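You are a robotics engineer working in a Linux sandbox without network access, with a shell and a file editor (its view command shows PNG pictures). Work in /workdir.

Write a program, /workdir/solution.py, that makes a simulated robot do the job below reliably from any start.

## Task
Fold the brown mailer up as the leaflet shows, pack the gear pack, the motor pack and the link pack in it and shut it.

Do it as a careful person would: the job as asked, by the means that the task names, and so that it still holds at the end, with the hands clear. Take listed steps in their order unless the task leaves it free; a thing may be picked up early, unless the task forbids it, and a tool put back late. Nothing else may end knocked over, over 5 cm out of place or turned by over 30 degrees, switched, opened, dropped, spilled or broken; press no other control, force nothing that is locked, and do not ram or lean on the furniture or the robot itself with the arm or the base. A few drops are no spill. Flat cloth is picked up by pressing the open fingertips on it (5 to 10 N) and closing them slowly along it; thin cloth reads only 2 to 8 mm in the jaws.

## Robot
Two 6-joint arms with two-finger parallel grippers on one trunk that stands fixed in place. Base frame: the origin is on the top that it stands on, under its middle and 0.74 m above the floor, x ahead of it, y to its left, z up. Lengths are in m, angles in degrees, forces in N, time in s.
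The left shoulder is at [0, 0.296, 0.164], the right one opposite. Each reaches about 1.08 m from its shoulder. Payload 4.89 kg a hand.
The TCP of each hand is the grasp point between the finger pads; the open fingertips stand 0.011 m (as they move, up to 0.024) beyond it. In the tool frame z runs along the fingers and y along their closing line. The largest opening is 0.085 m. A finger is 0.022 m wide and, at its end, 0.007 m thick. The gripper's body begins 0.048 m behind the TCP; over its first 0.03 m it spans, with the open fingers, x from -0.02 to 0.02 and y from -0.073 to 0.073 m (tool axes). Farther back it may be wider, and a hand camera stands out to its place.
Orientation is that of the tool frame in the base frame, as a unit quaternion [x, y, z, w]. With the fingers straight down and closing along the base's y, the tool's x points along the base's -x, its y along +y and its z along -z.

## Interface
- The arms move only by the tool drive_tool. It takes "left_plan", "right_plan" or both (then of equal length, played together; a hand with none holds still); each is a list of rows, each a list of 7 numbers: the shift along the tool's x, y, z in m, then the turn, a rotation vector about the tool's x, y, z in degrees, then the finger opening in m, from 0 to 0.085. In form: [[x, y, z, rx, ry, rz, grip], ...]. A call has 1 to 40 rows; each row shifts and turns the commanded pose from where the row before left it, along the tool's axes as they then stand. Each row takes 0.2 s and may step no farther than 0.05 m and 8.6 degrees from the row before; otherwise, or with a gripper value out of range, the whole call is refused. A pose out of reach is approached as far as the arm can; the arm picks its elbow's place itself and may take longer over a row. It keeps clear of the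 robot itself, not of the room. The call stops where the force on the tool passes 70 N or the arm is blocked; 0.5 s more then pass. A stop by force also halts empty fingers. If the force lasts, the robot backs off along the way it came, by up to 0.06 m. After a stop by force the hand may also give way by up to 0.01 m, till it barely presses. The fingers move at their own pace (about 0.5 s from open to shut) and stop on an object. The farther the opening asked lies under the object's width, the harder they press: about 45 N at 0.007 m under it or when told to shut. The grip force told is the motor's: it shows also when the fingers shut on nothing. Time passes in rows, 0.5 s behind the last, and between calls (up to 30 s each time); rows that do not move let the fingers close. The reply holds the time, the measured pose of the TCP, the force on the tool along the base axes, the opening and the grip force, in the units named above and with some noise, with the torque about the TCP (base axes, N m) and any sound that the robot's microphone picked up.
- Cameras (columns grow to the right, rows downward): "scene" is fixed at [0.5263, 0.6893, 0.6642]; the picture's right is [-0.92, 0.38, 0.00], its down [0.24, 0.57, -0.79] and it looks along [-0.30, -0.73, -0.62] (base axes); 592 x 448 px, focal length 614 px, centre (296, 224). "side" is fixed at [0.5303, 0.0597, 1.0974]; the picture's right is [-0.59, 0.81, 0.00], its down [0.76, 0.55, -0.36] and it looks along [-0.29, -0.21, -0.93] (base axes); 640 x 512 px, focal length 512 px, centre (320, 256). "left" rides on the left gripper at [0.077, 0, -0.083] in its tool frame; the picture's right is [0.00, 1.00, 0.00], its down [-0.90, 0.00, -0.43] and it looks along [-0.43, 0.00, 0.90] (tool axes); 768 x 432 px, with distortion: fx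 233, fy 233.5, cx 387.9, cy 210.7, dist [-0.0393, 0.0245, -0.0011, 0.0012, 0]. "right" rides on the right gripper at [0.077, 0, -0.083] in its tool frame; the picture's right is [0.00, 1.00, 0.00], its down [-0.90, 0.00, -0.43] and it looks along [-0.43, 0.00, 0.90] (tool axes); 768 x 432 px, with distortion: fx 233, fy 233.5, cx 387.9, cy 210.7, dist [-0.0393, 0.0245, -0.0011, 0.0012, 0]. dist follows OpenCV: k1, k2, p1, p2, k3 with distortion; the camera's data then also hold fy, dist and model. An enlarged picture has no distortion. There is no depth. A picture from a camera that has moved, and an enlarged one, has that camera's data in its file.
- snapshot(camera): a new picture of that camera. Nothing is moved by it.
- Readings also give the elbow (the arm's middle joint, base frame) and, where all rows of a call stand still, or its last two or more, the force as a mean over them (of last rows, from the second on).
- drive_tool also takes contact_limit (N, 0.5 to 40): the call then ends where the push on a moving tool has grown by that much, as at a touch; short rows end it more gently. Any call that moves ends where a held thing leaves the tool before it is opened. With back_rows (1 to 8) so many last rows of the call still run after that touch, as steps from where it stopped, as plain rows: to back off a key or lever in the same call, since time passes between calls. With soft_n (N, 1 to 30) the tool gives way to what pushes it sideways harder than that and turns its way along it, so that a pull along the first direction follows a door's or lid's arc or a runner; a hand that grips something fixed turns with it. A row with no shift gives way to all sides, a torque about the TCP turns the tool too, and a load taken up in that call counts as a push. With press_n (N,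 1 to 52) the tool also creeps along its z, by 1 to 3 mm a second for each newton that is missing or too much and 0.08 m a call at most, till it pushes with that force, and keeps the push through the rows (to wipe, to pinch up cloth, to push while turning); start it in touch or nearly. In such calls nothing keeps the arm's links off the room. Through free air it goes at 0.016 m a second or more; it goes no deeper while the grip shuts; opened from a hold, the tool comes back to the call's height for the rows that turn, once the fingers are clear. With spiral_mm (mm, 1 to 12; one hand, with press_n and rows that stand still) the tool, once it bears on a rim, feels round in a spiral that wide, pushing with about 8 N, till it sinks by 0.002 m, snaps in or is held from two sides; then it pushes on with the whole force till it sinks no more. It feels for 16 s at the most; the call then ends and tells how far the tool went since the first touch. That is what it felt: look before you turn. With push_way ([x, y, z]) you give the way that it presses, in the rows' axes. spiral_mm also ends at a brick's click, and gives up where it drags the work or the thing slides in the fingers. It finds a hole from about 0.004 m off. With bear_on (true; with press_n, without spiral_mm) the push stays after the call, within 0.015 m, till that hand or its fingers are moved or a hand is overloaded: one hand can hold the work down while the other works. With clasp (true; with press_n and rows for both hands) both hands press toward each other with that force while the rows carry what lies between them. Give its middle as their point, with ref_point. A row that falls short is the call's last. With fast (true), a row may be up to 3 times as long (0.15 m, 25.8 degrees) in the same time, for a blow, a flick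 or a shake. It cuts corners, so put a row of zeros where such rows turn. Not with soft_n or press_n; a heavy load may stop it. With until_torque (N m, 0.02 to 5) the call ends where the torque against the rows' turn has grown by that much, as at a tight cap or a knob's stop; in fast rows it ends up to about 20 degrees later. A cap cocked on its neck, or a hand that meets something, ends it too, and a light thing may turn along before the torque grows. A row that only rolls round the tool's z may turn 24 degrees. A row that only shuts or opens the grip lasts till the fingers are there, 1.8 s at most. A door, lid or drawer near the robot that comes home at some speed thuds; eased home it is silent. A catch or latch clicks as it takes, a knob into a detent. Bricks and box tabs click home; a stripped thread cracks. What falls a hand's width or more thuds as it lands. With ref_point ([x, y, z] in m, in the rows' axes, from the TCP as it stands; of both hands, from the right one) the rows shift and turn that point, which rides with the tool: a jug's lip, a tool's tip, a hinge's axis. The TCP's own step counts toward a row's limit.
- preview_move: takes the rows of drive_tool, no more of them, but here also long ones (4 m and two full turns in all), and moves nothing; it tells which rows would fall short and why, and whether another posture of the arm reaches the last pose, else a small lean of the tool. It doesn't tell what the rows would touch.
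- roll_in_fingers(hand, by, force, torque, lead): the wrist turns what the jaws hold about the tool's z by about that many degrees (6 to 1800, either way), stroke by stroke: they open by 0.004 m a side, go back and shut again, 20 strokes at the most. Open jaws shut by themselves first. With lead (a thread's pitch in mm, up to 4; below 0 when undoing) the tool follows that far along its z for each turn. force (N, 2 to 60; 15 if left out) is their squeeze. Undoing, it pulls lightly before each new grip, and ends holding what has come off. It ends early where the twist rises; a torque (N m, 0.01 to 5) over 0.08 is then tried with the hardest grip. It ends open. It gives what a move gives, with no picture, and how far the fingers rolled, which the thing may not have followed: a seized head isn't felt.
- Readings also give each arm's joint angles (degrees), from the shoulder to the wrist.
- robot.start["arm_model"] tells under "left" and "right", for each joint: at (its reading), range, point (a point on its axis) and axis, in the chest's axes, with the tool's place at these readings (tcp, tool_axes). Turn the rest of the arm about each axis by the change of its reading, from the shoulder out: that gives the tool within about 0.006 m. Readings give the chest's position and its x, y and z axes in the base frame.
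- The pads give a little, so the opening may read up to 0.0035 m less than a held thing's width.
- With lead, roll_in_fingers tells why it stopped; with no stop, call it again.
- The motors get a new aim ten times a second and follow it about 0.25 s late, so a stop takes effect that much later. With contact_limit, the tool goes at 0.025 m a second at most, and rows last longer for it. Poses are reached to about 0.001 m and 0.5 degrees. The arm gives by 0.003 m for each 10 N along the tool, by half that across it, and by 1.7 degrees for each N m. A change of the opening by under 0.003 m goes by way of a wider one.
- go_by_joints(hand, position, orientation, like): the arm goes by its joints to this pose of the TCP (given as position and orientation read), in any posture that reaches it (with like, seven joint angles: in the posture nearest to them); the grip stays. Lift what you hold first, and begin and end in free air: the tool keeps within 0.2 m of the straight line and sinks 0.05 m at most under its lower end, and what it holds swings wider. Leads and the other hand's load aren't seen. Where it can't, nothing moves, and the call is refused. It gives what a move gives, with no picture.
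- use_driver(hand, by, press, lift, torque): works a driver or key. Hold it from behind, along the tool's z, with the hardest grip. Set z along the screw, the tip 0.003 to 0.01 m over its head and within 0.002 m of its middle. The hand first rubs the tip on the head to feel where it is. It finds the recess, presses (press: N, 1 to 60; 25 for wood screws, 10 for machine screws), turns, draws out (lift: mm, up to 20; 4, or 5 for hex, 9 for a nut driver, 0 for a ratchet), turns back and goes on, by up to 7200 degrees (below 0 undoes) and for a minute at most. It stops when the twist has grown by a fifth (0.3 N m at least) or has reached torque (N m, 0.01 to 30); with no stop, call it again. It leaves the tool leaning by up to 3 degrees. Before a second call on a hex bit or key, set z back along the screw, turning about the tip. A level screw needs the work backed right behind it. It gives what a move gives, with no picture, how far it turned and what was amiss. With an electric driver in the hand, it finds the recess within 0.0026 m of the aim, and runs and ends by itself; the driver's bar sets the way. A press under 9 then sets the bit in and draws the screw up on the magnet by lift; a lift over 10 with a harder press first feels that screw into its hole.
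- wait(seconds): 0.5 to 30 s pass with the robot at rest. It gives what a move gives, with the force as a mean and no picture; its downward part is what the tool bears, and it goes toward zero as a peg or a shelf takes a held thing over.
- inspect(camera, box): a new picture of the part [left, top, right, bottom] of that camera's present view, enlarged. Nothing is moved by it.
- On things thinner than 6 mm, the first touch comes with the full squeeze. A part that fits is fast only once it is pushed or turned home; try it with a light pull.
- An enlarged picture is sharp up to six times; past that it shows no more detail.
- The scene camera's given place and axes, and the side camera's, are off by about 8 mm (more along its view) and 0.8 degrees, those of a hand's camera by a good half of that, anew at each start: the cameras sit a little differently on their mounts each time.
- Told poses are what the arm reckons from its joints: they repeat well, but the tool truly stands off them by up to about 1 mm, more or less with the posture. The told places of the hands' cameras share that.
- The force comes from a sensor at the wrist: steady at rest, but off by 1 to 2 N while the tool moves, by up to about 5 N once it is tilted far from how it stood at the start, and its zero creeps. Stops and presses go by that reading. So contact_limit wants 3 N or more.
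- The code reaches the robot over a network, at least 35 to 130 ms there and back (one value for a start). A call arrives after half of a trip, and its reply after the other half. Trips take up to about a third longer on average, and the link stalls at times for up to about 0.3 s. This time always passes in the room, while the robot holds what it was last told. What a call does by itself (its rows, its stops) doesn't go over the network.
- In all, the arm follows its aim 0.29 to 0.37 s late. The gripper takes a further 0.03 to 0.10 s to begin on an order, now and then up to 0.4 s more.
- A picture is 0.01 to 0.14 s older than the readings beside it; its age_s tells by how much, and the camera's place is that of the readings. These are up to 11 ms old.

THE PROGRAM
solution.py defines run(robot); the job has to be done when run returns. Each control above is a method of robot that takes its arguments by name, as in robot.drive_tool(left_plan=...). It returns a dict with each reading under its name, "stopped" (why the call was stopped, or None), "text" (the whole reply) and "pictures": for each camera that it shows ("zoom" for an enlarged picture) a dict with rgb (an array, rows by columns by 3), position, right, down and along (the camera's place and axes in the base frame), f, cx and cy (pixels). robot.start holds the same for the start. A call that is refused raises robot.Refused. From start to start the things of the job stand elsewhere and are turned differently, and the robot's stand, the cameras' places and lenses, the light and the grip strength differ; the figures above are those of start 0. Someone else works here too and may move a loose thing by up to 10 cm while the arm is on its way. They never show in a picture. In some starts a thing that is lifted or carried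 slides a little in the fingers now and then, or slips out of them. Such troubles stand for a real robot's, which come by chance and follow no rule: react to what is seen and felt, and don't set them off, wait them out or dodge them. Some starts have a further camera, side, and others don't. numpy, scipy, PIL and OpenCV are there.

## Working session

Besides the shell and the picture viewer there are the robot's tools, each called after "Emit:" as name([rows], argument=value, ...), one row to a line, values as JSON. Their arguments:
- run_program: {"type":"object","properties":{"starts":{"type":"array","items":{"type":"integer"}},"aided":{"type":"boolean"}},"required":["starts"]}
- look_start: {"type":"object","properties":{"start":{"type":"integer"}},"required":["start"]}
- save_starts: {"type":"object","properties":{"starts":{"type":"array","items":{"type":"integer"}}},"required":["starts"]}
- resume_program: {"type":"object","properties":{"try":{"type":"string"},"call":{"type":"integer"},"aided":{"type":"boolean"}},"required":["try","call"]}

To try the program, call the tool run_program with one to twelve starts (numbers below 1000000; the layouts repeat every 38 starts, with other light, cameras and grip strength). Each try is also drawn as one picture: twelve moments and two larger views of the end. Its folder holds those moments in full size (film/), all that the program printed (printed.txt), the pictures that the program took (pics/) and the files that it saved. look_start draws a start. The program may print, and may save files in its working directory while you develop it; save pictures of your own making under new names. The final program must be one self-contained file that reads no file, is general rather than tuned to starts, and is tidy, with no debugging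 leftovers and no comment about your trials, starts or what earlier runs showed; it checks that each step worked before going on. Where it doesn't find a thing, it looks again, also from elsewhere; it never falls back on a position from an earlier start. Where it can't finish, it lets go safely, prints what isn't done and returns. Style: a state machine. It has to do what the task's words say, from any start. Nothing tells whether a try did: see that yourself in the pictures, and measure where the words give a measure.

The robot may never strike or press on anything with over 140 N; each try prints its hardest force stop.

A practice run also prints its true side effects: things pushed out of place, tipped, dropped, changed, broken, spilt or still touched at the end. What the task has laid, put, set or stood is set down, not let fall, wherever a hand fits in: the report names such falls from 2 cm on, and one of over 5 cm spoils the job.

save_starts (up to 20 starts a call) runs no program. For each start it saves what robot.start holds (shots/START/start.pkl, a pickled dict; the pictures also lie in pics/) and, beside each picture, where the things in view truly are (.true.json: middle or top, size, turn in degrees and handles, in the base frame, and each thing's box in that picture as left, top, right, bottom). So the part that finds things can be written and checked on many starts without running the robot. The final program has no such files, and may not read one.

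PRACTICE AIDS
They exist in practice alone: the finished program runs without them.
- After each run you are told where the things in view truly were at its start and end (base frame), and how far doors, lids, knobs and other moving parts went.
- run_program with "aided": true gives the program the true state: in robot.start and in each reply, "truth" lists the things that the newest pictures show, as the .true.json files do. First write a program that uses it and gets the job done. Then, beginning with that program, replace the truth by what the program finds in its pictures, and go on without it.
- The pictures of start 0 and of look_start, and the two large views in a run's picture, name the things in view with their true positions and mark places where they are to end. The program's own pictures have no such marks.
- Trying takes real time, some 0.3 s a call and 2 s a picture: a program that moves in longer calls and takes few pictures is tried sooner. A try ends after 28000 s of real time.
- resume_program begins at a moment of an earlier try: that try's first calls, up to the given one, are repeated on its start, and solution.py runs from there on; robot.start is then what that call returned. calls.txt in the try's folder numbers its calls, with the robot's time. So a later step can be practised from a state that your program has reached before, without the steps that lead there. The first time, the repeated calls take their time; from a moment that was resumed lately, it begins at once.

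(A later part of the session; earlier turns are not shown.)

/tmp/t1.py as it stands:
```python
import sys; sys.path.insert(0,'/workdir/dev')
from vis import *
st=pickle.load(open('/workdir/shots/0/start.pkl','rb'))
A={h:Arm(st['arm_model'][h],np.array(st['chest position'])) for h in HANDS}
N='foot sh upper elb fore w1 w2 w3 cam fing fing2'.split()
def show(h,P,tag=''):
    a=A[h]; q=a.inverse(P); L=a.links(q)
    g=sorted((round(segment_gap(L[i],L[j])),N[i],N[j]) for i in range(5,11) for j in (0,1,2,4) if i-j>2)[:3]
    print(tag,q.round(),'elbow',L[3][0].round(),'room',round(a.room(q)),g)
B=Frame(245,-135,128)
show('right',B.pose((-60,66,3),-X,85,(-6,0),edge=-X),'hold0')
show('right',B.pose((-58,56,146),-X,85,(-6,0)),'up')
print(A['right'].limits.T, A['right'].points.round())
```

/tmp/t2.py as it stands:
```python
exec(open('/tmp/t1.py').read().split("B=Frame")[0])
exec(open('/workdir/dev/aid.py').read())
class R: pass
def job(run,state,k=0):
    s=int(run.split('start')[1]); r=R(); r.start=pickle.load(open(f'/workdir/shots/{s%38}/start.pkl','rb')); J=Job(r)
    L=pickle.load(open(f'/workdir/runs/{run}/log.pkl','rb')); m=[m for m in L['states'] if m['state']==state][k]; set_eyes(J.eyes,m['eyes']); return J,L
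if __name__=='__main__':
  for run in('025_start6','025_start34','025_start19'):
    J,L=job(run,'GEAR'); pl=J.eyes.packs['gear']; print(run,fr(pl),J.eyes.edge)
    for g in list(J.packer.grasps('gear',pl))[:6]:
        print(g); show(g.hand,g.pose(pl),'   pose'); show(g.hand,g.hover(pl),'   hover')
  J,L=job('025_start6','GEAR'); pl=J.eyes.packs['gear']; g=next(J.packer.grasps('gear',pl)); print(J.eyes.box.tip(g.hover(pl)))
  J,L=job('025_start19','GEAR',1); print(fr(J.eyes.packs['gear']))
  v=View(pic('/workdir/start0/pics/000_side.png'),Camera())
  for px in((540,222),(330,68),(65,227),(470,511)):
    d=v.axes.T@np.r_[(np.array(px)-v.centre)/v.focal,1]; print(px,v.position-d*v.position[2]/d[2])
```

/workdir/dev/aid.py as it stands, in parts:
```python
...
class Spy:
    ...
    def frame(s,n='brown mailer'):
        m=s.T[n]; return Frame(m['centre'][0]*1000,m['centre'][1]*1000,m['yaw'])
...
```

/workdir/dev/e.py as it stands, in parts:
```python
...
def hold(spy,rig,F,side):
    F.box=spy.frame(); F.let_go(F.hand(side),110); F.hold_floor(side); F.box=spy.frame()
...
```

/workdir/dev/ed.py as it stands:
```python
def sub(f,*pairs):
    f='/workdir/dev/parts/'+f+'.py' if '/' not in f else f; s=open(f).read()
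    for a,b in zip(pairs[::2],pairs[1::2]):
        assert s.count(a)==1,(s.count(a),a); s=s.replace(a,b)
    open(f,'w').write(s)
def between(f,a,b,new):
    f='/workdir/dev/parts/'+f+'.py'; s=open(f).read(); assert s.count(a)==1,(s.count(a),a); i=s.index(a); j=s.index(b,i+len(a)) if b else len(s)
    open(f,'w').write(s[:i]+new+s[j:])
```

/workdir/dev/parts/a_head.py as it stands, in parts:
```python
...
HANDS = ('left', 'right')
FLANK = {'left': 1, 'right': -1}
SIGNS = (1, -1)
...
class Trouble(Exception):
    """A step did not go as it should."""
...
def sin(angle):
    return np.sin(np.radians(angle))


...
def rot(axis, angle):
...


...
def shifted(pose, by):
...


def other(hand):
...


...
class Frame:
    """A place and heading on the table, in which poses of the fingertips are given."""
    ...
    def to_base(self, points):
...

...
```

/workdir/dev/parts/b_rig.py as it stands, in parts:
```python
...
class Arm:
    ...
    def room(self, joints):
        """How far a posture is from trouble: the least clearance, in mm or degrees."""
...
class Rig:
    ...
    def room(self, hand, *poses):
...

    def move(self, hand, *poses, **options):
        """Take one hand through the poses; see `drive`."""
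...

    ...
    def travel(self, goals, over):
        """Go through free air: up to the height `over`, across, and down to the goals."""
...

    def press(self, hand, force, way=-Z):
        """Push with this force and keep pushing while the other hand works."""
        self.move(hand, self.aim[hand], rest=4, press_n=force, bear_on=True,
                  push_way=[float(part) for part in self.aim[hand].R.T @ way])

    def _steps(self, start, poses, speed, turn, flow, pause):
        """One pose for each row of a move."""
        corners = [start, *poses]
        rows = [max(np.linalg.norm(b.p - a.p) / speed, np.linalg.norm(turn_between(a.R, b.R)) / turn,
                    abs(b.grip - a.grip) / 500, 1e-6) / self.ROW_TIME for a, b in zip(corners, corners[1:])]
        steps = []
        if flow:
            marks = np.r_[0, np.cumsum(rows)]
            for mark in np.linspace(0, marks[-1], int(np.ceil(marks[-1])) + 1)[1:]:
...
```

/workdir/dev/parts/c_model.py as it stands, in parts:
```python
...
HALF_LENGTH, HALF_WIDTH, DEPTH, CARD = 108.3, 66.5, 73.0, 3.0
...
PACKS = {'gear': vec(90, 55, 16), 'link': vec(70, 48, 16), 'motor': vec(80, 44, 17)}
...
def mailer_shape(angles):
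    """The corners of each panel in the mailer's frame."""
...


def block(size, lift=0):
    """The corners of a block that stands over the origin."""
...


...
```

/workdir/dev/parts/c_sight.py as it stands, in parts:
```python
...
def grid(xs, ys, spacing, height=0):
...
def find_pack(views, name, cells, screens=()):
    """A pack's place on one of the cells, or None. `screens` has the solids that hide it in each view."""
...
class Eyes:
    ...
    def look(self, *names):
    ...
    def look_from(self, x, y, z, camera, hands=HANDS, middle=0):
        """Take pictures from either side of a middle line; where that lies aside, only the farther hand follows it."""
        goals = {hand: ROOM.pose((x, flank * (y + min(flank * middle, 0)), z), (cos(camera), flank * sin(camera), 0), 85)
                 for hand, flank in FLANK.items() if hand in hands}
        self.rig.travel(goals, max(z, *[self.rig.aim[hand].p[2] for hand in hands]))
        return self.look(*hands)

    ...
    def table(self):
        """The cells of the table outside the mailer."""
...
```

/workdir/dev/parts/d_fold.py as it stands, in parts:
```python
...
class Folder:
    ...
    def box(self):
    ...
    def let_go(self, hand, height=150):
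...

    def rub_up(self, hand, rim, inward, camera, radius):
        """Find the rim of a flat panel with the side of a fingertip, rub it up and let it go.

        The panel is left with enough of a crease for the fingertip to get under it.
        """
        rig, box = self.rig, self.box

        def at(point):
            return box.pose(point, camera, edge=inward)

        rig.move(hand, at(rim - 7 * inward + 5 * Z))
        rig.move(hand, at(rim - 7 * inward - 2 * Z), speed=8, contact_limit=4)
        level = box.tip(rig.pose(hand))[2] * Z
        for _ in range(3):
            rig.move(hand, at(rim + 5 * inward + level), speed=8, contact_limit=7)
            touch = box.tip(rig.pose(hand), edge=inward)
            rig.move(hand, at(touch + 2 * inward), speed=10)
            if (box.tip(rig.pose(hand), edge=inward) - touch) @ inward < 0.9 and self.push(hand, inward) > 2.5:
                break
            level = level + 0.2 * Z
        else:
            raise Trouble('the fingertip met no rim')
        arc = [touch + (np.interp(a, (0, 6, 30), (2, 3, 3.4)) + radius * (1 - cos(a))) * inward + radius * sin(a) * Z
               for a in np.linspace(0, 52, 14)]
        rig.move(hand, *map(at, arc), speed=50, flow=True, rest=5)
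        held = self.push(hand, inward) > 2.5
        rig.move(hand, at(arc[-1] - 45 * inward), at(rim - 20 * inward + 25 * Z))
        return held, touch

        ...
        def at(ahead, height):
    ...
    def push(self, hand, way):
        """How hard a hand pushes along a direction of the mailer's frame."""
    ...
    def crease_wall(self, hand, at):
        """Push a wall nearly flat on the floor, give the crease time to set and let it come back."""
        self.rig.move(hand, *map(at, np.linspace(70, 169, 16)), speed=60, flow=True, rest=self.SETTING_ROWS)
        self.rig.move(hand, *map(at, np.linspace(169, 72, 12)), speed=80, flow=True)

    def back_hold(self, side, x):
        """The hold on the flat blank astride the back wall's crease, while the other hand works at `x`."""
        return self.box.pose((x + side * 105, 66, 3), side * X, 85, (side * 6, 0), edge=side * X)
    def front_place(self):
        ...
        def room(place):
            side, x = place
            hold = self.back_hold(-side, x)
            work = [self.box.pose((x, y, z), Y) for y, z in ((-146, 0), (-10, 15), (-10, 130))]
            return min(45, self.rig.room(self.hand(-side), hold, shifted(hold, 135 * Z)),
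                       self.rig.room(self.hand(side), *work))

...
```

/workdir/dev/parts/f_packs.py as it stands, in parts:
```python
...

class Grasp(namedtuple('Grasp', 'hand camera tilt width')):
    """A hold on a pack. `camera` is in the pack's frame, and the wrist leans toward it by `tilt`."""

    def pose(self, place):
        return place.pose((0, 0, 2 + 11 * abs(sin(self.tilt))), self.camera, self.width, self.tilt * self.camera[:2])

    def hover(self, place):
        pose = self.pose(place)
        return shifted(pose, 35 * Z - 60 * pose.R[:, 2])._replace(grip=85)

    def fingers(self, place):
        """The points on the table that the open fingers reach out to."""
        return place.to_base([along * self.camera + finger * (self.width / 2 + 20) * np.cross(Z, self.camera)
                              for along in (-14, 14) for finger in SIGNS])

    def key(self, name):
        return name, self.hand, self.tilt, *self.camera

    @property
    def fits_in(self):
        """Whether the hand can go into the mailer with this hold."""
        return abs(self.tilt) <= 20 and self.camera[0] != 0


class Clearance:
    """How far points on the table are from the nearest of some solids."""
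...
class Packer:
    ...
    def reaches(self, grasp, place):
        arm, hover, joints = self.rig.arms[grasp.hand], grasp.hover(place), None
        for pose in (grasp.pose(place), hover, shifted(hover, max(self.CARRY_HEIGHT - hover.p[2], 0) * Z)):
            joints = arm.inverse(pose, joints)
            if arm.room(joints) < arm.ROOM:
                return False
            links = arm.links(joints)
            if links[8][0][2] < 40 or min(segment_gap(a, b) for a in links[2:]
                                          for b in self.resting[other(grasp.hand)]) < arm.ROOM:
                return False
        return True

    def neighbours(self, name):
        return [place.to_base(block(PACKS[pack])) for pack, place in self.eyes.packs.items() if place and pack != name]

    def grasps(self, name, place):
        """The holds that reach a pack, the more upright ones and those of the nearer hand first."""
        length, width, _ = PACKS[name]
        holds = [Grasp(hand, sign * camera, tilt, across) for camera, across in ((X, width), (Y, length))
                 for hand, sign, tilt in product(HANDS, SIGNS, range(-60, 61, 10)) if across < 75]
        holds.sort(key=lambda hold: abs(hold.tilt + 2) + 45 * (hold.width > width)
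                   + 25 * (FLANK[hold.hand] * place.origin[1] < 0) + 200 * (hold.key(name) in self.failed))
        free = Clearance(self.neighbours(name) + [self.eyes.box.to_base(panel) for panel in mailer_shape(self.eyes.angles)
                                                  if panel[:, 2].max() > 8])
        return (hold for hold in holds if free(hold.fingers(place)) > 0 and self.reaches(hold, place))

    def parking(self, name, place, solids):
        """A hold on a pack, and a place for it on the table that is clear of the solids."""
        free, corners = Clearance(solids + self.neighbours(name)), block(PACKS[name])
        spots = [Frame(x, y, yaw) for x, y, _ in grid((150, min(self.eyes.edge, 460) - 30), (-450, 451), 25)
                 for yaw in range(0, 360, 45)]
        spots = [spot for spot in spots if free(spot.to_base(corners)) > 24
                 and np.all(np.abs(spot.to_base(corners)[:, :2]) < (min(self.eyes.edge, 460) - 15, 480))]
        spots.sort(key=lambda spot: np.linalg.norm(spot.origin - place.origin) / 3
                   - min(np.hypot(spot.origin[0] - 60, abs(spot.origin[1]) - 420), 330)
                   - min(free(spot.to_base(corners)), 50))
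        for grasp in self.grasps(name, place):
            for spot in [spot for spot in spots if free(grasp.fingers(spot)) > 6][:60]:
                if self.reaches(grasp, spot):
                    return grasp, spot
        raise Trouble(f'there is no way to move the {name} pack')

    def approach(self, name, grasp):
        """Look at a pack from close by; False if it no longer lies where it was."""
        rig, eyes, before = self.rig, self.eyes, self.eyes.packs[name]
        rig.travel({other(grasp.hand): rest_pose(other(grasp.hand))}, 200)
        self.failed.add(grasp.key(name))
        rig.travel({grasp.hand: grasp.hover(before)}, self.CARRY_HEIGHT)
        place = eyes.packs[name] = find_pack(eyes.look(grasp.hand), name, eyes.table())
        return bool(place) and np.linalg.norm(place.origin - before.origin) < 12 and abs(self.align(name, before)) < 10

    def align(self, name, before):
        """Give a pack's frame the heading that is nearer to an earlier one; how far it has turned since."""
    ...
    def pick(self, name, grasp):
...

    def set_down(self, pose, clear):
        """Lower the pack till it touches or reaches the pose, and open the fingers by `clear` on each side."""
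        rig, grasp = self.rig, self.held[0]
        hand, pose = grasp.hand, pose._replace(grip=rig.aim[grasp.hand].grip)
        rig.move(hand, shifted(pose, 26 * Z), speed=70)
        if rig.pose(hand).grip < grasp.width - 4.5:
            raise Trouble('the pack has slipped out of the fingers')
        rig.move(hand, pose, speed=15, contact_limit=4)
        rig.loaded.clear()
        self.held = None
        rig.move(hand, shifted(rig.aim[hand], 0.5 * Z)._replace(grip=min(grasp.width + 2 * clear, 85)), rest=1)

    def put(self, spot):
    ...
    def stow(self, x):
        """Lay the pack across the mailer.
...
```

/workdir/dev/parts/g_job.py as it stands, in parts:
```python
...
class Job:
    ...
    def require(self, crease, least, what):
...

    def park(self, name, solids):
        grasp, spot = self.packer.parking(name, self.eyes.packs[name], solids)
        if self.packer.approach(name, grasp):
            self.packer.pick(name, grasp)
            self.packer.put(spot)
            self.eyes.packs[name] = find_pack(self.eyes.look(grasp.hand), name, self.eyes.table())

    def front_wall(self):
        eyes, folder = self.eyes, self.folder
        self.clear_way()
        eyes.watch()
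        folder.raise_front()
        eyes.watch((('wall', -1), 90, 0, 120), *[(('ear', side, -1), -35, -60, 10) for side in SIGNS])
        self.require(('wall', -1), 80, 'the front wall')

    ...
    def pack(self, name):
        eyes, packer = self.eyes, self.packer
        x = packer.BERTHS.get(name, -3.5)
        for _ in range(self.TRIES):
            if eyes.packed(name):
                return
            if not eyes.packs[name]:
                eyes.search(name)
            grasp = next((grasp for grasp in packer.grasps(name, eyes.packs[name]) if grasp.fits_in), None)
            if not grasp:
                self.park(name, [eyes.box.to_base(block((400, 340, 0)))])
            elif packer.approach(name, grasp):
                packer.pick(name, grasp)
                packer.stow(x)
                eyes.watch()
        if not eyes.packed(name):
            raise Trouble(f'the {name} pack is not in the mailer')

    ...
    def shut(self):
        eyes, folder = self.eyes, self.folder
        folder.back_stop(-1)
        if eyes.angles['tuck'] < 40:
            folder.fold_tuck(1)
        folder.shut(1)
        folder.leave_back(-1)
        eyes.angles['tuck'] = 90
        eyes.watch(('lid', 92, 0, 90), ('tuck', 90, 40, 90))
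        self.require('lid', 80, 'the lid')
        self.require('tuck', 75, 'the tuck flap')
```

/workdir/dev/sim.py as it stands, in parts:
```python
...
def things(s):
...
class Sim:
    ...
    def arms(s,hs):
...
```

```bash
cd /workdir && cat /tmp/t8.py | head -30; cat > /tmp/t21.py <<'EOF'
import sys,pickle; sys.path.insert(0,'/workdir/dev')
from loc import *
for s in range(38):
    T=things(s); print(s,*[f"{n[0]}({T[n]['centre'][0]*1000:.0f},{T[n]['centre'][1]*1000:.0f},{T[n]['yaw']:.0f})" for n in ('brown mailer','gear pack','link pack','motor pack') if n in T],end='  |  ' if s%2==0 else '\n')
EOF
python3 /tmp/t21.py; sed -n 113,133p dev/sim.py | cut -c1-250
```

```text
exec(open('/tmp/t2.py').read().split("if __name__")[0])
def why(J,g,pl):
    h=g.hand; out={}; q=None; hv=g.hover(pl)
    for P in(g.pose(pl),hv,shifted(hv,max(135-hv.p[2],0)*Z)):
        q=A[h].inverse(P,q)
        if q is None: return [(-99,'ik')]
        L=A[h].links(q); O=J.packer.resting[other(h)]
        G={N[i]+'-'+N[j]:segment_gap(L[i],L[j]) for i in range(5,11) for j in (0,1,2,4) if i-j>2}
        G.update({N[i]+'-O'+N[j]:segment_gap(L[i],O[j]) for i in range(2,11) for j in range(11)}); G['room']=A[h].room(q)+.01
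        for k,v in G.items(): out[k]=min(out.get(k,999),round(v))
    return sorted((v,k) for k,v in out.items())[:2]
if __name__=='__main__':
  J,L=job('027_start0','LINK'); pl=J.eyes.packs['link']
  for g in list(J.packer.grasps('link',pl))[:5]: print(g.hand,g.camera,g.tilt,J.eyes.box.tip(g.hover(pl)),why(J,g,pl))
  J,L=job('027_start34','GEAR'); pl=J.eyes.packs['gear']
  for h in HANDS:
    for sg in SIGNS: print(h,sg,[(t,*why(J,Grasp(h,sg*X,t,55.),pl)[0]) for t in range(-60,61,20)])
0 b(245,-135,128) g(276,-502,122) l(197,305,176) m(227,138,-25)  |  1 b(306,-48,79) g(344,-431,-16) l(200,352,171) m(181,238,149)
2 b(269,-121,62) g(325,-420,124) l(61,281,122) m(302,248,-108)  |  3 b(230,-68,83) g(270,-520,146) l(35,201,-28) m(301,298,148)
4 b(347,-74,79) g(334,-423,169) l(85,157,-122) m(355,314,-117)  |  5 b(356,2,101) g(184,-287,158) l(207,367,-127) m(75,210,171)
6 b(340,-75,85) g(234,-441,-88) l(317,303,161) m(138,247,-72)  |  7 b(306,119,74) g(54,-158,-97) l(239,377,121) m(338,456,-112)
8 b(300,-8,98) g(182,-288,-31) l(193,296,171) m(338,365,-65)  |  9 b(301,-32,122) g(302,-471,171) l(381,259,-19) m(195,327,160)
10 b(306,-12,106) g(273,-391,79) l(95,156,-160) m(407,303,-172)  |  11 b(274,-119,101) g(326,-445,-100) l(164,245,-108) m(366,257,160)
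12 b(272,7,92) g(137,-243,-147) l(144,250,166) m(397,288,-121)  |  13 b(275,-32,109) g(305,-382,16) l(249,383,22) m(335,234,-129)
14 b(279,-125,98) g(328,-473,110) l(105,211,-30) m(368,306,29)  |  15 b(279,87,116) g(100,-259,-110) l(286,534,-144) m(297,376,67)
16 b(140,7,-86) g(207,366,-22) l(310,-278,72) m(241,-380,120)  |  17 b(267,-70,104) g(196,-377,84) l(299,257,-12) m(82,261,-170)
18 b(287,-113,110) g(329,-514,113) l(133,290,80) m(326,221,-99)  |  19 b(294,0,101) g(261,-406,73) l(272,443,160) m(108,204,45)
20 b(273,-86,77) g(299,-476,-171) l(353,281,175) m(185,300,-160)  |  21 b(262,-62,63) g(272,-416,109) l(225,354,3) m(267,245,112)
22 b(266,51,103) g(278,-314,86) l(190,406,-94) m(339,410,13)  |  23 b(318,-10,109) g(264,-379,-116) l(228,337,18) m(406,272,96)
24 b(301,-43,84) g(341,-376,-134) l(56,197,122) m(361,336,80)  |  25 b(343,-21,108) g(205,-382,-91) l(84,172,151) m(341,294,34)
26 b(299,46,81) g(272,-313,-145) l(21,273,134) m(241,388,155)  |  27 b(251,-93,69) g(249,-419,-17) l(300,387,139) m(28,227,-170)
28 b(317,-52,95) g(238,-429,64) l(277,267,107) m(75,229,-67)  |  29 b(262,0,113) g(88,-297,78) l(215,377,108) m(314,307,9)
30 b(266,-66,121) g(263,-538,-10) l(317,287,-90) m(350,184,-96)  |  31 b(282,-94,74) g(300,-537,131) l(186,315,67) m(202,169,170)
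32 b(310,23,84) g(245,-377,-107) l(156,295,139) m(260,385,-122)  |  33 b(188,-2,123) g(217,-434,168) l(28,286,157) m(252,320,-167)
34 b(260,-1,99) g(228,-367,108) l(35,277,-103) m(280,397,-139)  |  35 b(307,-95,83) g(283,-442,39) l(110,293,146) m(191,168,121)
36 b(246,-18,71) g(310,-463,-106) l(160,327,170) m(270,331,170)  |  37 b(269,-55,112) g(346,-368,-153) l(223,289,119) m(378,231,-83)
def things(s):
    th={}
    for f in glob.glob(f'/workdir/shots/{s}/pics/*.true.json'):
        for t in json.load(open(f))['things']: th[t['name']]=t
    return th
class Refused(Exception): pass
class Sim:
    Refused=Refused
    def __init__(s,start=6,mu=0.6,edge=0.47,place=None,muf=0.7):
        st=pickle.load(open(f'/workdir/shots/{start}/start.pkl','rb')); th=things(start)
        if place: th['brown mailer'].update(centre=[*place[:2],.002],yaw=place[2])
        s.H=('left','right'); s.th=th
        s.cmd={h:(np.array(st[h+'_position']),Rot.from_quat(st[h+'_orientation']).as_matrix()) for h in s.H}
        s.m=mujoco.MjModel.from_xml_string(build(th,s.cmd,mu,edge,muf)); s.d=mujoco.MjData(s.m); mujoco.mj_forward(s.m,s.d)
        s.arm={h:Arm(st['arm_model'][h]) for h in s.H}; s.model=st['arm_model']
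        s.names=[p[0] for p in PAN[1:]]; s.qa=np.array([s.m.joint(n).qposadr[0] for n in s.names]); s.hi=np.zeros(len(s.qa)); s.lo=s.hi.copy()
        s.bid={h:s.m.body(h).id for h in s.H}; s.va={h:s.m.joint(h).dofadr[0] for h in s.H}
        for h in s.H: s.m.dof_damping[s.va[h]:s.va[h]+6]=[300]*3+[2.5]*3
        s.g={h:.085 for h in s.H}; s.gq={h:.085 for h in s.H}; s.F={h:np.zeros(3) for h in s.H}; s.M={h:np.zeros(3) for h in s.H}; s.bear={h:False for h in s.H}
        s.lock={}; s.frames=[]; s.warn={}; s.touch={}; s.peak={h:0 for h in s.H}; s.film_dt=None; s.next_film=0; s.view=(35,30); s.qr={h:[s.arm[h].q.copy(),s.arm[h].q.copy()] for h in s.H}
        s.start=s.reply()
```

```bash
cd /workdir && cat /tmp/t2.py | head -12; python3 /tmp/t8.py 2>&1 | cut -c1-260
```

```text
exec(open('/tmp/t1.py').read().split("B=Frame")[0])
exec(open('/workdir/dev/aid.py').read())
class R: pass
def job(run,state,k=0):
    s=int(run.split('start')[1]); r=R(); r.start=pickle.load(open(f'/workdir/shots/{s%38}/start.pkl','rb')); J=Job(r)
    L=pickle.load(open(f'/workdir/runs/{run}/log.pkl','rb')); m=[m for m in L['states'] if m['state']==state][k]; set_eyes(J.eyes,m['eyes']); return J,L
if __name__=='__main__':
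  for run in('025_start6','025_start34','025_start19'):
    J,L=job(run,'GEAR'); pl=J.eyes.packs['gear']; print(run,fr(pl),J.eyes.edge)
    for g in list(J.packer.grasps('gear',pl))[:6]:
        print(g); show(g.hand,g.pose(pl),'   pose'); show(g.hand,g.hover(pl),'   hover')
  J,L=job('025_start6','GEAR'); pl=J.eyes.packs['gear']; g=next(J.packer.grasps('gear',pl)); print(J.eyes.box.tip(g.hover(pl)))
left [1. 0. 0.] -30 [-307.1  -97.6  103.3] [(42, 'cam-sh'), (42, 'room')]
left [1. 0. 0.] -40 [-306.6  -87.6   97.8] [(59, 'room'), (67, 'cam-sh')]
right [-1. -0. -0.] 20 [-307.6 -108.7  106.7] [(36, 'w3-Osh'), (39, 'fing-Osh')]
left [1. 0. 0.] -50 [-306.2  -79.    90.5] [(69, 'room'), (76, 'fing-foot')]
right [-1. -0. -0.] 30 [-307.1  -97.6  103.3] [(50, 'fing-Osh'), (57, 'w3-Osh')]
left 1 [(-60, -99, 'ik'), (-40, -99, 'ik'), (-20, -99, 'ik'), (0, -3, 'w2-Oupper'), (20, -8, 'fing2-Osh'), (40, -31, 'fing2-Osh'), (60, -49, 'fing2-Osh')]
left -1 [(-60, -49, 'fing-Osh'), (-40, -31, 'fing-Osh'), (-20, -8, 'fing-Osh'), (0, -3, 'w2-Oupper'), (20, -99, 'ik'), (40, -99, 'ik'), (60, -99, 'ik')]
right 1 [(-60, 14, 'fing2-sh'), (-40, -23, 'cam-sh'), (-20, -37, 'cam-sh'), (0, -35, 'room'), (20, -67, 'room'), (40, -10, 'room'), (60, 36, 'room')]
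right -1 [(-60, 6, 'cam-fore'), (-40, -10, 'room'), (-20, -67, 'room'), (0, -35, 'room'), (20, -4, 'fing-sh'), (40, 4, 'fing-sh'), (60, 14, 'fing-sh')]
```

```bash
cd /workdir && cat > /tmp/e2.py <<'EOF'
from ed import *
between('f_packs',"class Grasp(","    def hover(",'''class Grasp(namedtuple('Grasp', 'hand camera lean width')):
    """A hold on a pack, with `camera` and `lean` in the pack's frame. With no width it is a touch on its top."""

    @property
    def tilt(self):
        return np.linalg.norm(self.lean)

    def pose(self, place):
        return place.pose((0, 0, (2 if self.width else 16) + 11 * sin(self.tilt)), self.camera, self.width, self.lean[:2])

''')
sub('f_packs',"return name, self.hand, self.tilt, *self.camera","return name, self.hand, *self.lean, *self.camera",
"return abs(self.tilt) <= 20 and","return self.tilt <= 20 and",
"for b in self.resting[other(grasp.hand)]) < arm.ROOM:","for b in self.resting[other(grasp.hand)]) < arm.ROOM + 15:")
between('f_packs',"    def neighbours(","    def approach(",'''    def neighbours(self, name):
        return [place.to_base(block(PACKS[pack])) for pack, place in self.eyes.packs.items() if place and pack != name]

    def panels(self, height):
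        """The panels of the mailer that stand higher than this."""
        return [self.eyes.box.to_base(panel) for panel in mailer_shape(self.eyes.angles) if panel[:, 2].max() > height]

    def grasps(self, name, place):
        """The holds that reach a pack, the more upright ones and those of the nearer hand first."""
        length, width, _ = PACKS[name]
        holds = [Grasp(hand, sign * camera, sign * tilt * camera, across) for camera, across in ((X, width), (Y, length))
                 for hand, sign, tilt in product(HANDS, SIGNS, range(-60, 61, 10)) if across < 75]
        holds.sort(key=lambda hold: abs(hold.lean @ hold.camera + 2) + 45 * (hold.width > width)
                   + 25 * (FLANK[hold.hand] * place.origin[1] < 0))
        free = Clearance(self.neighbours(name) + self.panels(8))
        return (hold for hold in holds
                if hold.key(name) not in self.failed and free(hold.fingers(place)) > 0 and self.reaches(hold, place))

    def on_table(self, points):
        return np.all(np.abs(points[:, :2]) < (min(self.eyes.edge, 460) - 15, 480))

    def parking(self, name, solids):
        """A hold on a pack, and a place for it on the table that is clear of the solids; or None."""
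        place, free, corners = self.eyes.packs[name], Clearance(solids + self.neighbours(name)), block(PACKS[name])
        spots = [Frame(x, y, yaw) for x, y, _ in grid((150, 430), (-450, 451), 25) for yaw in range(0, 360, 45)]
        spots = [spot for spot in spots if free(spot.to_base(corners)) > 24 and self.on_table(spot.to_base(corners))]
        spots.sort(key=lambda spot: np.linalg.norm(spot.origin - place.origin) / 3
                   - min(self.from_feet(spot), 330) - min(free(spot.to_base(corners)), 50))
        for grasp in self.grasps(name, place):
            for spot in [spot for spot in spots if free(grasp.fingers(spot)) > 6][:60]:
                if self.reaches(grasp, spot):
                    return grasp, spot
        return None

    def from_feet(self, place):
        return min(np.linalg.norm((place.origin - arm.points[0])[:2]) for arm in self.rig.arms.values())

    def dragging(self, name):
        """For a pack that no hold reaches: a touch on it, and a place out in the open to draw it to."""
        place, free, corners = self.eyes.packs[name], Clearance(self.neighbours(name) + self.panels(0)), block(PACKS[name])
        ways = [rot(Z, angle) @ X for angle in range(0, 360, 30)]
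        touches = [Grasp(hand, rot(Z, angle) @ way, tilt * way, 0)
                   for tilt, angle, way, hand in product((20, 35, 50), (90, -90, 180), ways, HANDS)]
        touches = [touch for touch in touches if touch.key(name) not in self.failed and self.reaches(touch, place)]
        spots = [Frame(*(place.origin + 90 * way)[:2], place.yaw) for way in ways
                 if min(free(place.to_base(corners) + length * way) for length in (30, 60, 90)) > 6]
        for spot in sorted(spots, key=lambda spot: -self.from_feet(spot) - spot.origin[0] / 3)[:4]:
            for touch in touches:
                if self.on_table(spot.to_base(corners / 2)) and self.reaches(touch, spot):
                    return touch, spot
        self.failed.clear()
        raise Trouble(f'there is no way to move the {name} pack')

''')
sub('f_packs',"    def set_down(",'''    def drag(self, name, touch, spot):
        rig, hand, pose = self.rig, touch.hand, touch.pose(self.eyes.packs[name])
        rig.move(hand, shifted(pose, 10 * Z), rest=1)
        if rig.move(hand, shifted(pose, -8 * Z), speed=10, contact_limit=4):
            rig.press(hand, 8, touch.pose(spot).p - pose.p)
        rig.move(hand, shifted(rig.aim[hand], 15 * Z), touch.hover(spot))

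    def set_down(''')
between('b_rig',"    def press(","    def _steps(",'''    def press(self, hand, force, stroke=0):
        """Push down with this force, along a stroke or on the spot, and keep pushing afterwards."""
        self.move(hand, shifted(self.aim[hand], stroke), speed=40, rest=4, press_n=force, bear_on=True,
                  push_way=[float(-part) for part in self.aim[hand].R[2]])

''')
between('g_job',"    def park(","    def front_wall(",'''    def park(self, name, solids):
        """Move a pack to a place where it is easy to take, clear of the solids."""
        eyes, packer = self.eyes, self.packer
        grasp, spot = packer.parking(name, solids) or packer.dragging(name)
        if not packer.approach(name, grasp):
            return
        if grasp.width:
            packer.pick(name, grasp)
            packer.put(spot)
        else:
            packer.drag(name, grasp, spot)
        eyes.packs[name] = find_pack(eyes.look(grasp.hand), name, eyes.table())

''')
sub('g_job',"        x = packer.BERTHS.get(name, -3.5)\n","","packer.stow(x)","packer.stow(packer.BERTHS[name])")
sub('d_fold',"""        rig.move(hand, at(rim - 7 * inward - 2 * Z), speed=8, contact_limit=4)
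""","""        rig.move(hand, at(rim - 7 * inward + (0.6 if self.at_brink(rim) else -2) * Z), speed=8, contact_limit=4)
""","    def rub_up(",'''    def at_brink(self, point):
        """Whether a fingertip at this point could take the table's edge for the card's."""
        return -16 < self.box.to_base(point)[0] - self.eyes.edge < 8

    def rub_up(''',"""            return min(45, self.rig.room(""","""            return min(45 - 8 * self.at_brink((x, -HALF_WIDTH - DEPTH, 0)),
                       self.rig.room(""")
EOF
PYTHONPATH=dev python3 /tmp/e2.py; grep -n "\.press(" dev/parts/*; grep -v "^ *$" /tmp/scan/30.txt | cut -c1-170 | head -24
```

```text
dev/parts/d_fold.py:30:        self.rig.press(hand, force)
dev/parts/d_fold.py:290:                rig.press(hand, force)
dev/parts/d_fold.py:306:        rig.press(hand, 32)
dev/parts/f_packs.py:161:            rig.press(hand, 8, touch.pose(spot).p - pose.p)
== SURVEY 0
1 3s look_from L(169.3,-293.0,280.0) F(0,0,-0) w85 R(-225.0,-56.1,280.0) F(-0,-0,0) w85   | brown(266,-66,2,121,0) gear (263,-538,8,-10,0) motor(350,184,8,-96,0) link (31
4 5s look_from L(201.9,-161.0,250.0) F(-0,-0,-0) w85 R(-123.8,34.7,250.0) F(-0,-0,-0) w85   | 
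7 7s look_from L(186.5,-186.7,220.0) F(0,0,-0) w85 R(-139.3,9.0,220.0) F(0,0,-0) w85   | 
== FRONT_WALL 9
10 9s approach R(-470.3,-37.1,320.0) F(0,0,0) w85   | 
11 11s approach L(275.6,-226.1,107.2) F(0,-0,-0) w85   | 
13 12s pick L(275.7,-225.3,34.9) F(-0,-0,-0) w68   | 
14 14s pick L(275.7,-225.3,6.4) F(-0,-0,-0) w68   | 
15 15s pick L(275.7,-225.3,1.9) F(-0,0,-0) w47   | 
        pk 0.6 0 left pada|link pack 21.0, left padb|link pack 21.0  
16 16s pick L(275.7,-225.3,96.8) F(0,-0,-0) w47   | link (317,287,103,-90,0)
        pk 4.4 0 left pada|link pack 21.3, left padb|link pack 21.3  
17 24s put L(330.4,-354.9,96.8) F(-0,0,-0) w47   | link (401,400,103,180,0)
        pk 5.6 0 left pada|link pack 21.4, left padb|link pack 21.4  
18 26s set_down L(330.4,-354.9,27.8) F(0,0,-0) w47   | link (401,400,34,180,0)
        pk 4.6 0 left pada|link pack 21.3, left padb|link pack 21.3  
19 28s set_down L(330.4,-354.9,2.3) F(0,0,0) w47 TOUCH  | link (401,400,8,180,0)
        pk 0.5 0 left pada|link pack 21.3, left padb|link pack 21.3  
20 29s set_down L(330.4,-354.9,5.9) F(0,0,0) w62   | 
        pk 0.6 0 left pada|link pack 19.4, left padb|link pack 19.4  
21 31s put L(330.4,-354.9,100.0) F(0,0,0) w62   | 
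23 31s approach R(-470.3,-37.1,320.0) F(0,-0,0) w85   | 
24 36s approach L(170.3,-201.5,107.7) F(-0,0,-0) w85   | 
```

```bash
cd /workdir && grep -v "^ *$" /tmp/scan/30.txt | grep -v "pk " | cut -c1-150 | sed -n 24,46p; grep -n WARN /tmp/scan/30.txt | head -4 | cut -c1-200
```

```text
31 47s set_down L(-333.9,44.3,27.8) F(0,0,-0) w43   | motor(402,-375,34,180,0)
32 49s set_down L(-333.9,44.3,2.1) F(0,-0,0) w43 TOUCH  | motor(402,-375,8,180,0)
33 50s set_down L(-333.9,44.3,5.4) F(0,0,0) w58   | 
34 52s put L(-333.9,44.3,99.7) F(0,0,0) w58   | 
36 53s look_from L(-332.6,43.4,167.2) F(0,0,-0) w58 R(-366.1,-12.5,304.7) F(-0,-0,0) w85 stopped in row 2: force  | 
   SEE (267,-66,120.9) q=0.97 err(-0.1,-0.5,-0.1)
Trouble with raising the front wall: stopped in row 2: force
37 54s release L(-332.5,43.4,170.7) F(0,-0,-0) w72   | 
38 54s let_go L(-331.8,42.7,190.8) F(4,-9,-47) w72   | 
39 55s release R(-366.7,-12.2,312.5) F(-4,1,26) w85   | 
40 56s let_go R(-366.1,-12.0,315.5) F(-1,-1,2) w85   | 
41 56s let_go R(-366.6,-12.0,321.7) F(-0,-0,0) w85   | 
42 57s look_from L(-264.1,26.4,181.7) F(-0,1,-0) w85 R(-304.0,-8.7,312.9) F(0,-1,0) w85 stopped in row 2: force  | 
   SEE (267,-66,120.9) q=0.97 err(-0.1,-0.5,-0.1)
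Trouble with raising the front wall: stopped in row 2: force
43 58s release L(-264.1,26.4,181.7) F(-0,1,-0) w85   | 
44 58s let_go L(-263.5,26.3,201.6) F(2,4,-27) w85   | 
45 59s release R(-304.2,-9.3,317.1) F(-1,-3,14) w85   | 
46 60s let_go R(-303.9,-8.6,322.7) F(0,-0,-0) w85   | 
47 61s let_go R(-304.2,-9.2,327.1) F(-0,-0,0) w85   | 
48 61s look_from L(-225.3,18.2,194.0) F(-0,0,-0) w85 R(-269.1,-7.2,322.8) F(0,-0,1) w85 stopped in row 1: force  | 
   SEE (267,-66,120.9) q=0.97 err(-0.1,-0.5,-0.1)
Trouble with raising the front wall: stopped in row 1: force
41:        pk 54.8 87.1 left body|right cam 54.4   WARN {'Lw3-Rcam': -45}
45:        pk 0.1 0.1    WARN {'Lw3-Rcam': -38}
47:        pk 47.5 50.9 left body|right cam 46.9   WARN {'Lw3-Rcam': -38}
49:        pk 30.3 47.5 left body|right cam 27.3   WARN {'Lw3-Rcam': -25}
```

```bash
cd /workdir && cat > /tmp/e3.py <<'EOF'
from ed import *
sub('c_sight',"""        self.rig.travel(goals, max(z, *[self.rig.aim[hand].p[2] for hand in hands]))
""","""        across = [hand for hand in hands if FLANK[hand] * self.rig.aim[hand].p[1] < -120]
        for group in filter(None, (across, hands)):
            self.rig.travel({hand: goals[hand] for hand in group}, max(z, *[self.rig.aim[hand].p[2] for hand in group]))
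""")
sub('f_packs',"""            for spot in [spot for spot in spots if free(grasp.fingers(spot)) > 6][:60]:
""","""            near = [spot for spot in spots if FLANK[grasp.hand] * spot.origin[1] > 0]
            far = [spot for spot in spots if FLANK[grasp.hand] * spot.origin[1] < 0]
            for spot in [spot for spot in near[:60] + far[:60] if free(grasp.fingers(spot)) > 6]:
""")
EOF
PYTHONPATH=dev python3 /tmp/e3.py; sed -n 183,220p dev/sim.py | cut -c1-220; time dev/scan DONE 17 30; dev/scanrep 17 30; grep -h END /tmp/scan/{17,30}.txt
```

```text
    def drive_tool(s,left_plan=None,right_plan=None,contact_limit=None,press_n=None,push_way=None,bear_on=False,fast=False):
        pl={h:np.array(p,float) for h,p in(('left',left_plan),('right',right_plan)) if p is not None}; n=len(next(iter(pl.values()))); s.sound=None; stop=None
        for h,p in pl.items():
            k=3 if fast else 1
            if len(p)!=n or n>40 or np.linalg.norm(p[:,:3],axis=1).max()>.05*k or np.linalg.norm(p[:,3:6],axis=1).max()>8.6*k or p[:,6].min()<0 or p[:,6].max()>.085: raise Refused('rows')
        for h in s.H:
            if h in pl and not s.bear[h]: continue
            if h in pl: s.bear[h]=False
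            if not s.bear[h] and np.linalg.norm(s.pose(h)[0]-s.cmd[h][0])>.002: s.cmd[h]=s.pose(h)
        F0={h:s.F[h].copy() for h in pl}
        for i in range(n):
            c0=dict(s.cmd); T=0.2; off={h:np.zeros(3) for h in pl}
            if contact_limit: T=max(T,max(np.linalg.norm(p[i,:3]) for p in pl.values())/.025)
            for h in pl:
                if not np.abs(pl[h][i,:6]).max()>1e-9: T=max(T,abs(pl[h][i,6]-s.g[h])/.17)
                s.g[h]=pl[h][i,6]
            N=int(round(T/.005)); dR={h:Rot.from_rotvec(np.outer(np.arange(1,N+1)/N,pl[h][i,3:6]),degrees=True).as_matrix() for h in pl}
            for j in range(N):
                for h in pl:
                    p,R=c0[h]
                    if press_n:
                        w=R@np.array(push_way if push_way is not None else [0,0,1.]); w/=np.linalg.norm(w); off[h]+=w*.005*np.clip(.001*(press_n+s.F[h]@w),-.02,.02)
                    s.cmd[h]=(p+R@pl[h][i,:3]*(j+1)/N+off[h],R@dR[h][j])
                s.tick()
                if j%10==0: s.watch()
                if contact_limit and any(np.linalg.norm(s.F[h]-F0[h])>contact_limit and np.abs(pl[h][i,:6]).max()>0 for h in pl) and (i or j>12): stop=f'stopped in row {i+1}: the force on the tool changed by as much as w
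                if any(np.linalg.norm(s.F[h])>70 for h in pl) and j>12: stop=f'stopped in row {i+1}: force'
                if stop: break
            s.arms(pl); s.rows=getattr(s,'rows',0)+1
            if stop:
                for h in pl: s.cmd[h]=s.pose(h)
                break
        if bear_on:
            for h in pl: s.bear[h]=True
        for j in range(100):
            s.tick()
            if j%10==0: s.watch()
        return s.reply(stop)
17 SHUT 301   | 30 SHUT 286  {'Lw3-Rw2': 19} | 
END brown(352,-13,2,-84,0) gear (344,-64,11,-4,0) motor(333,-10,12,177,0) link (322,42,11,2,0) FW=90 BW=91 L=89 TF=90 LFE=90 LBE=90 LOW=90 LWT=90 LIW=90 LLW=88 RFE=90 RBE=90 ROW=90 RWT=90 RIW=90 RLW=88
END brown(367,-6,2,-90,0) gear (350,-60,11,1,0) motor(346,-5,12,-2,0) link (340,51,11,0,0) FW=90 BW=91 L=89 TF=90 LFE=90 LBE=90 LOW=90 LWT=90 LIW=90 LLW=88 RFE=90 RBE=90 ROW=90 RWT=90 RIW=90 RLW=88
real	1m30.890s
user	2m50.590s
sys	0m1.910s
```

```bash
cd /workdir && cat > /tmp/e4.py <<'EOF'
from ed import *
sub('e_lid',"""                 rest=self.SETTING_ROWS)
        self.let_go(hand)
""","""                 rest=self.SETTING_ROWS)
        if self.push(hand, -Z) > 12:
            raise Trouble('the lid does not go down')
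        self.let_go(hand)
""")
sub('g_job',"self.require('lid', 80, 'the lid')","self.require('lid', 175 - eyes.angles['wall', 1], 'the lid')")
EOF
PYTHONPATH=dev python3 /tmp/e4.py; dev/build dev/e4.py; (nohup dev/scan DONE $(seq 0 37) > /dev/null 2>&1 &)
```

```text
1743 solution.py
```

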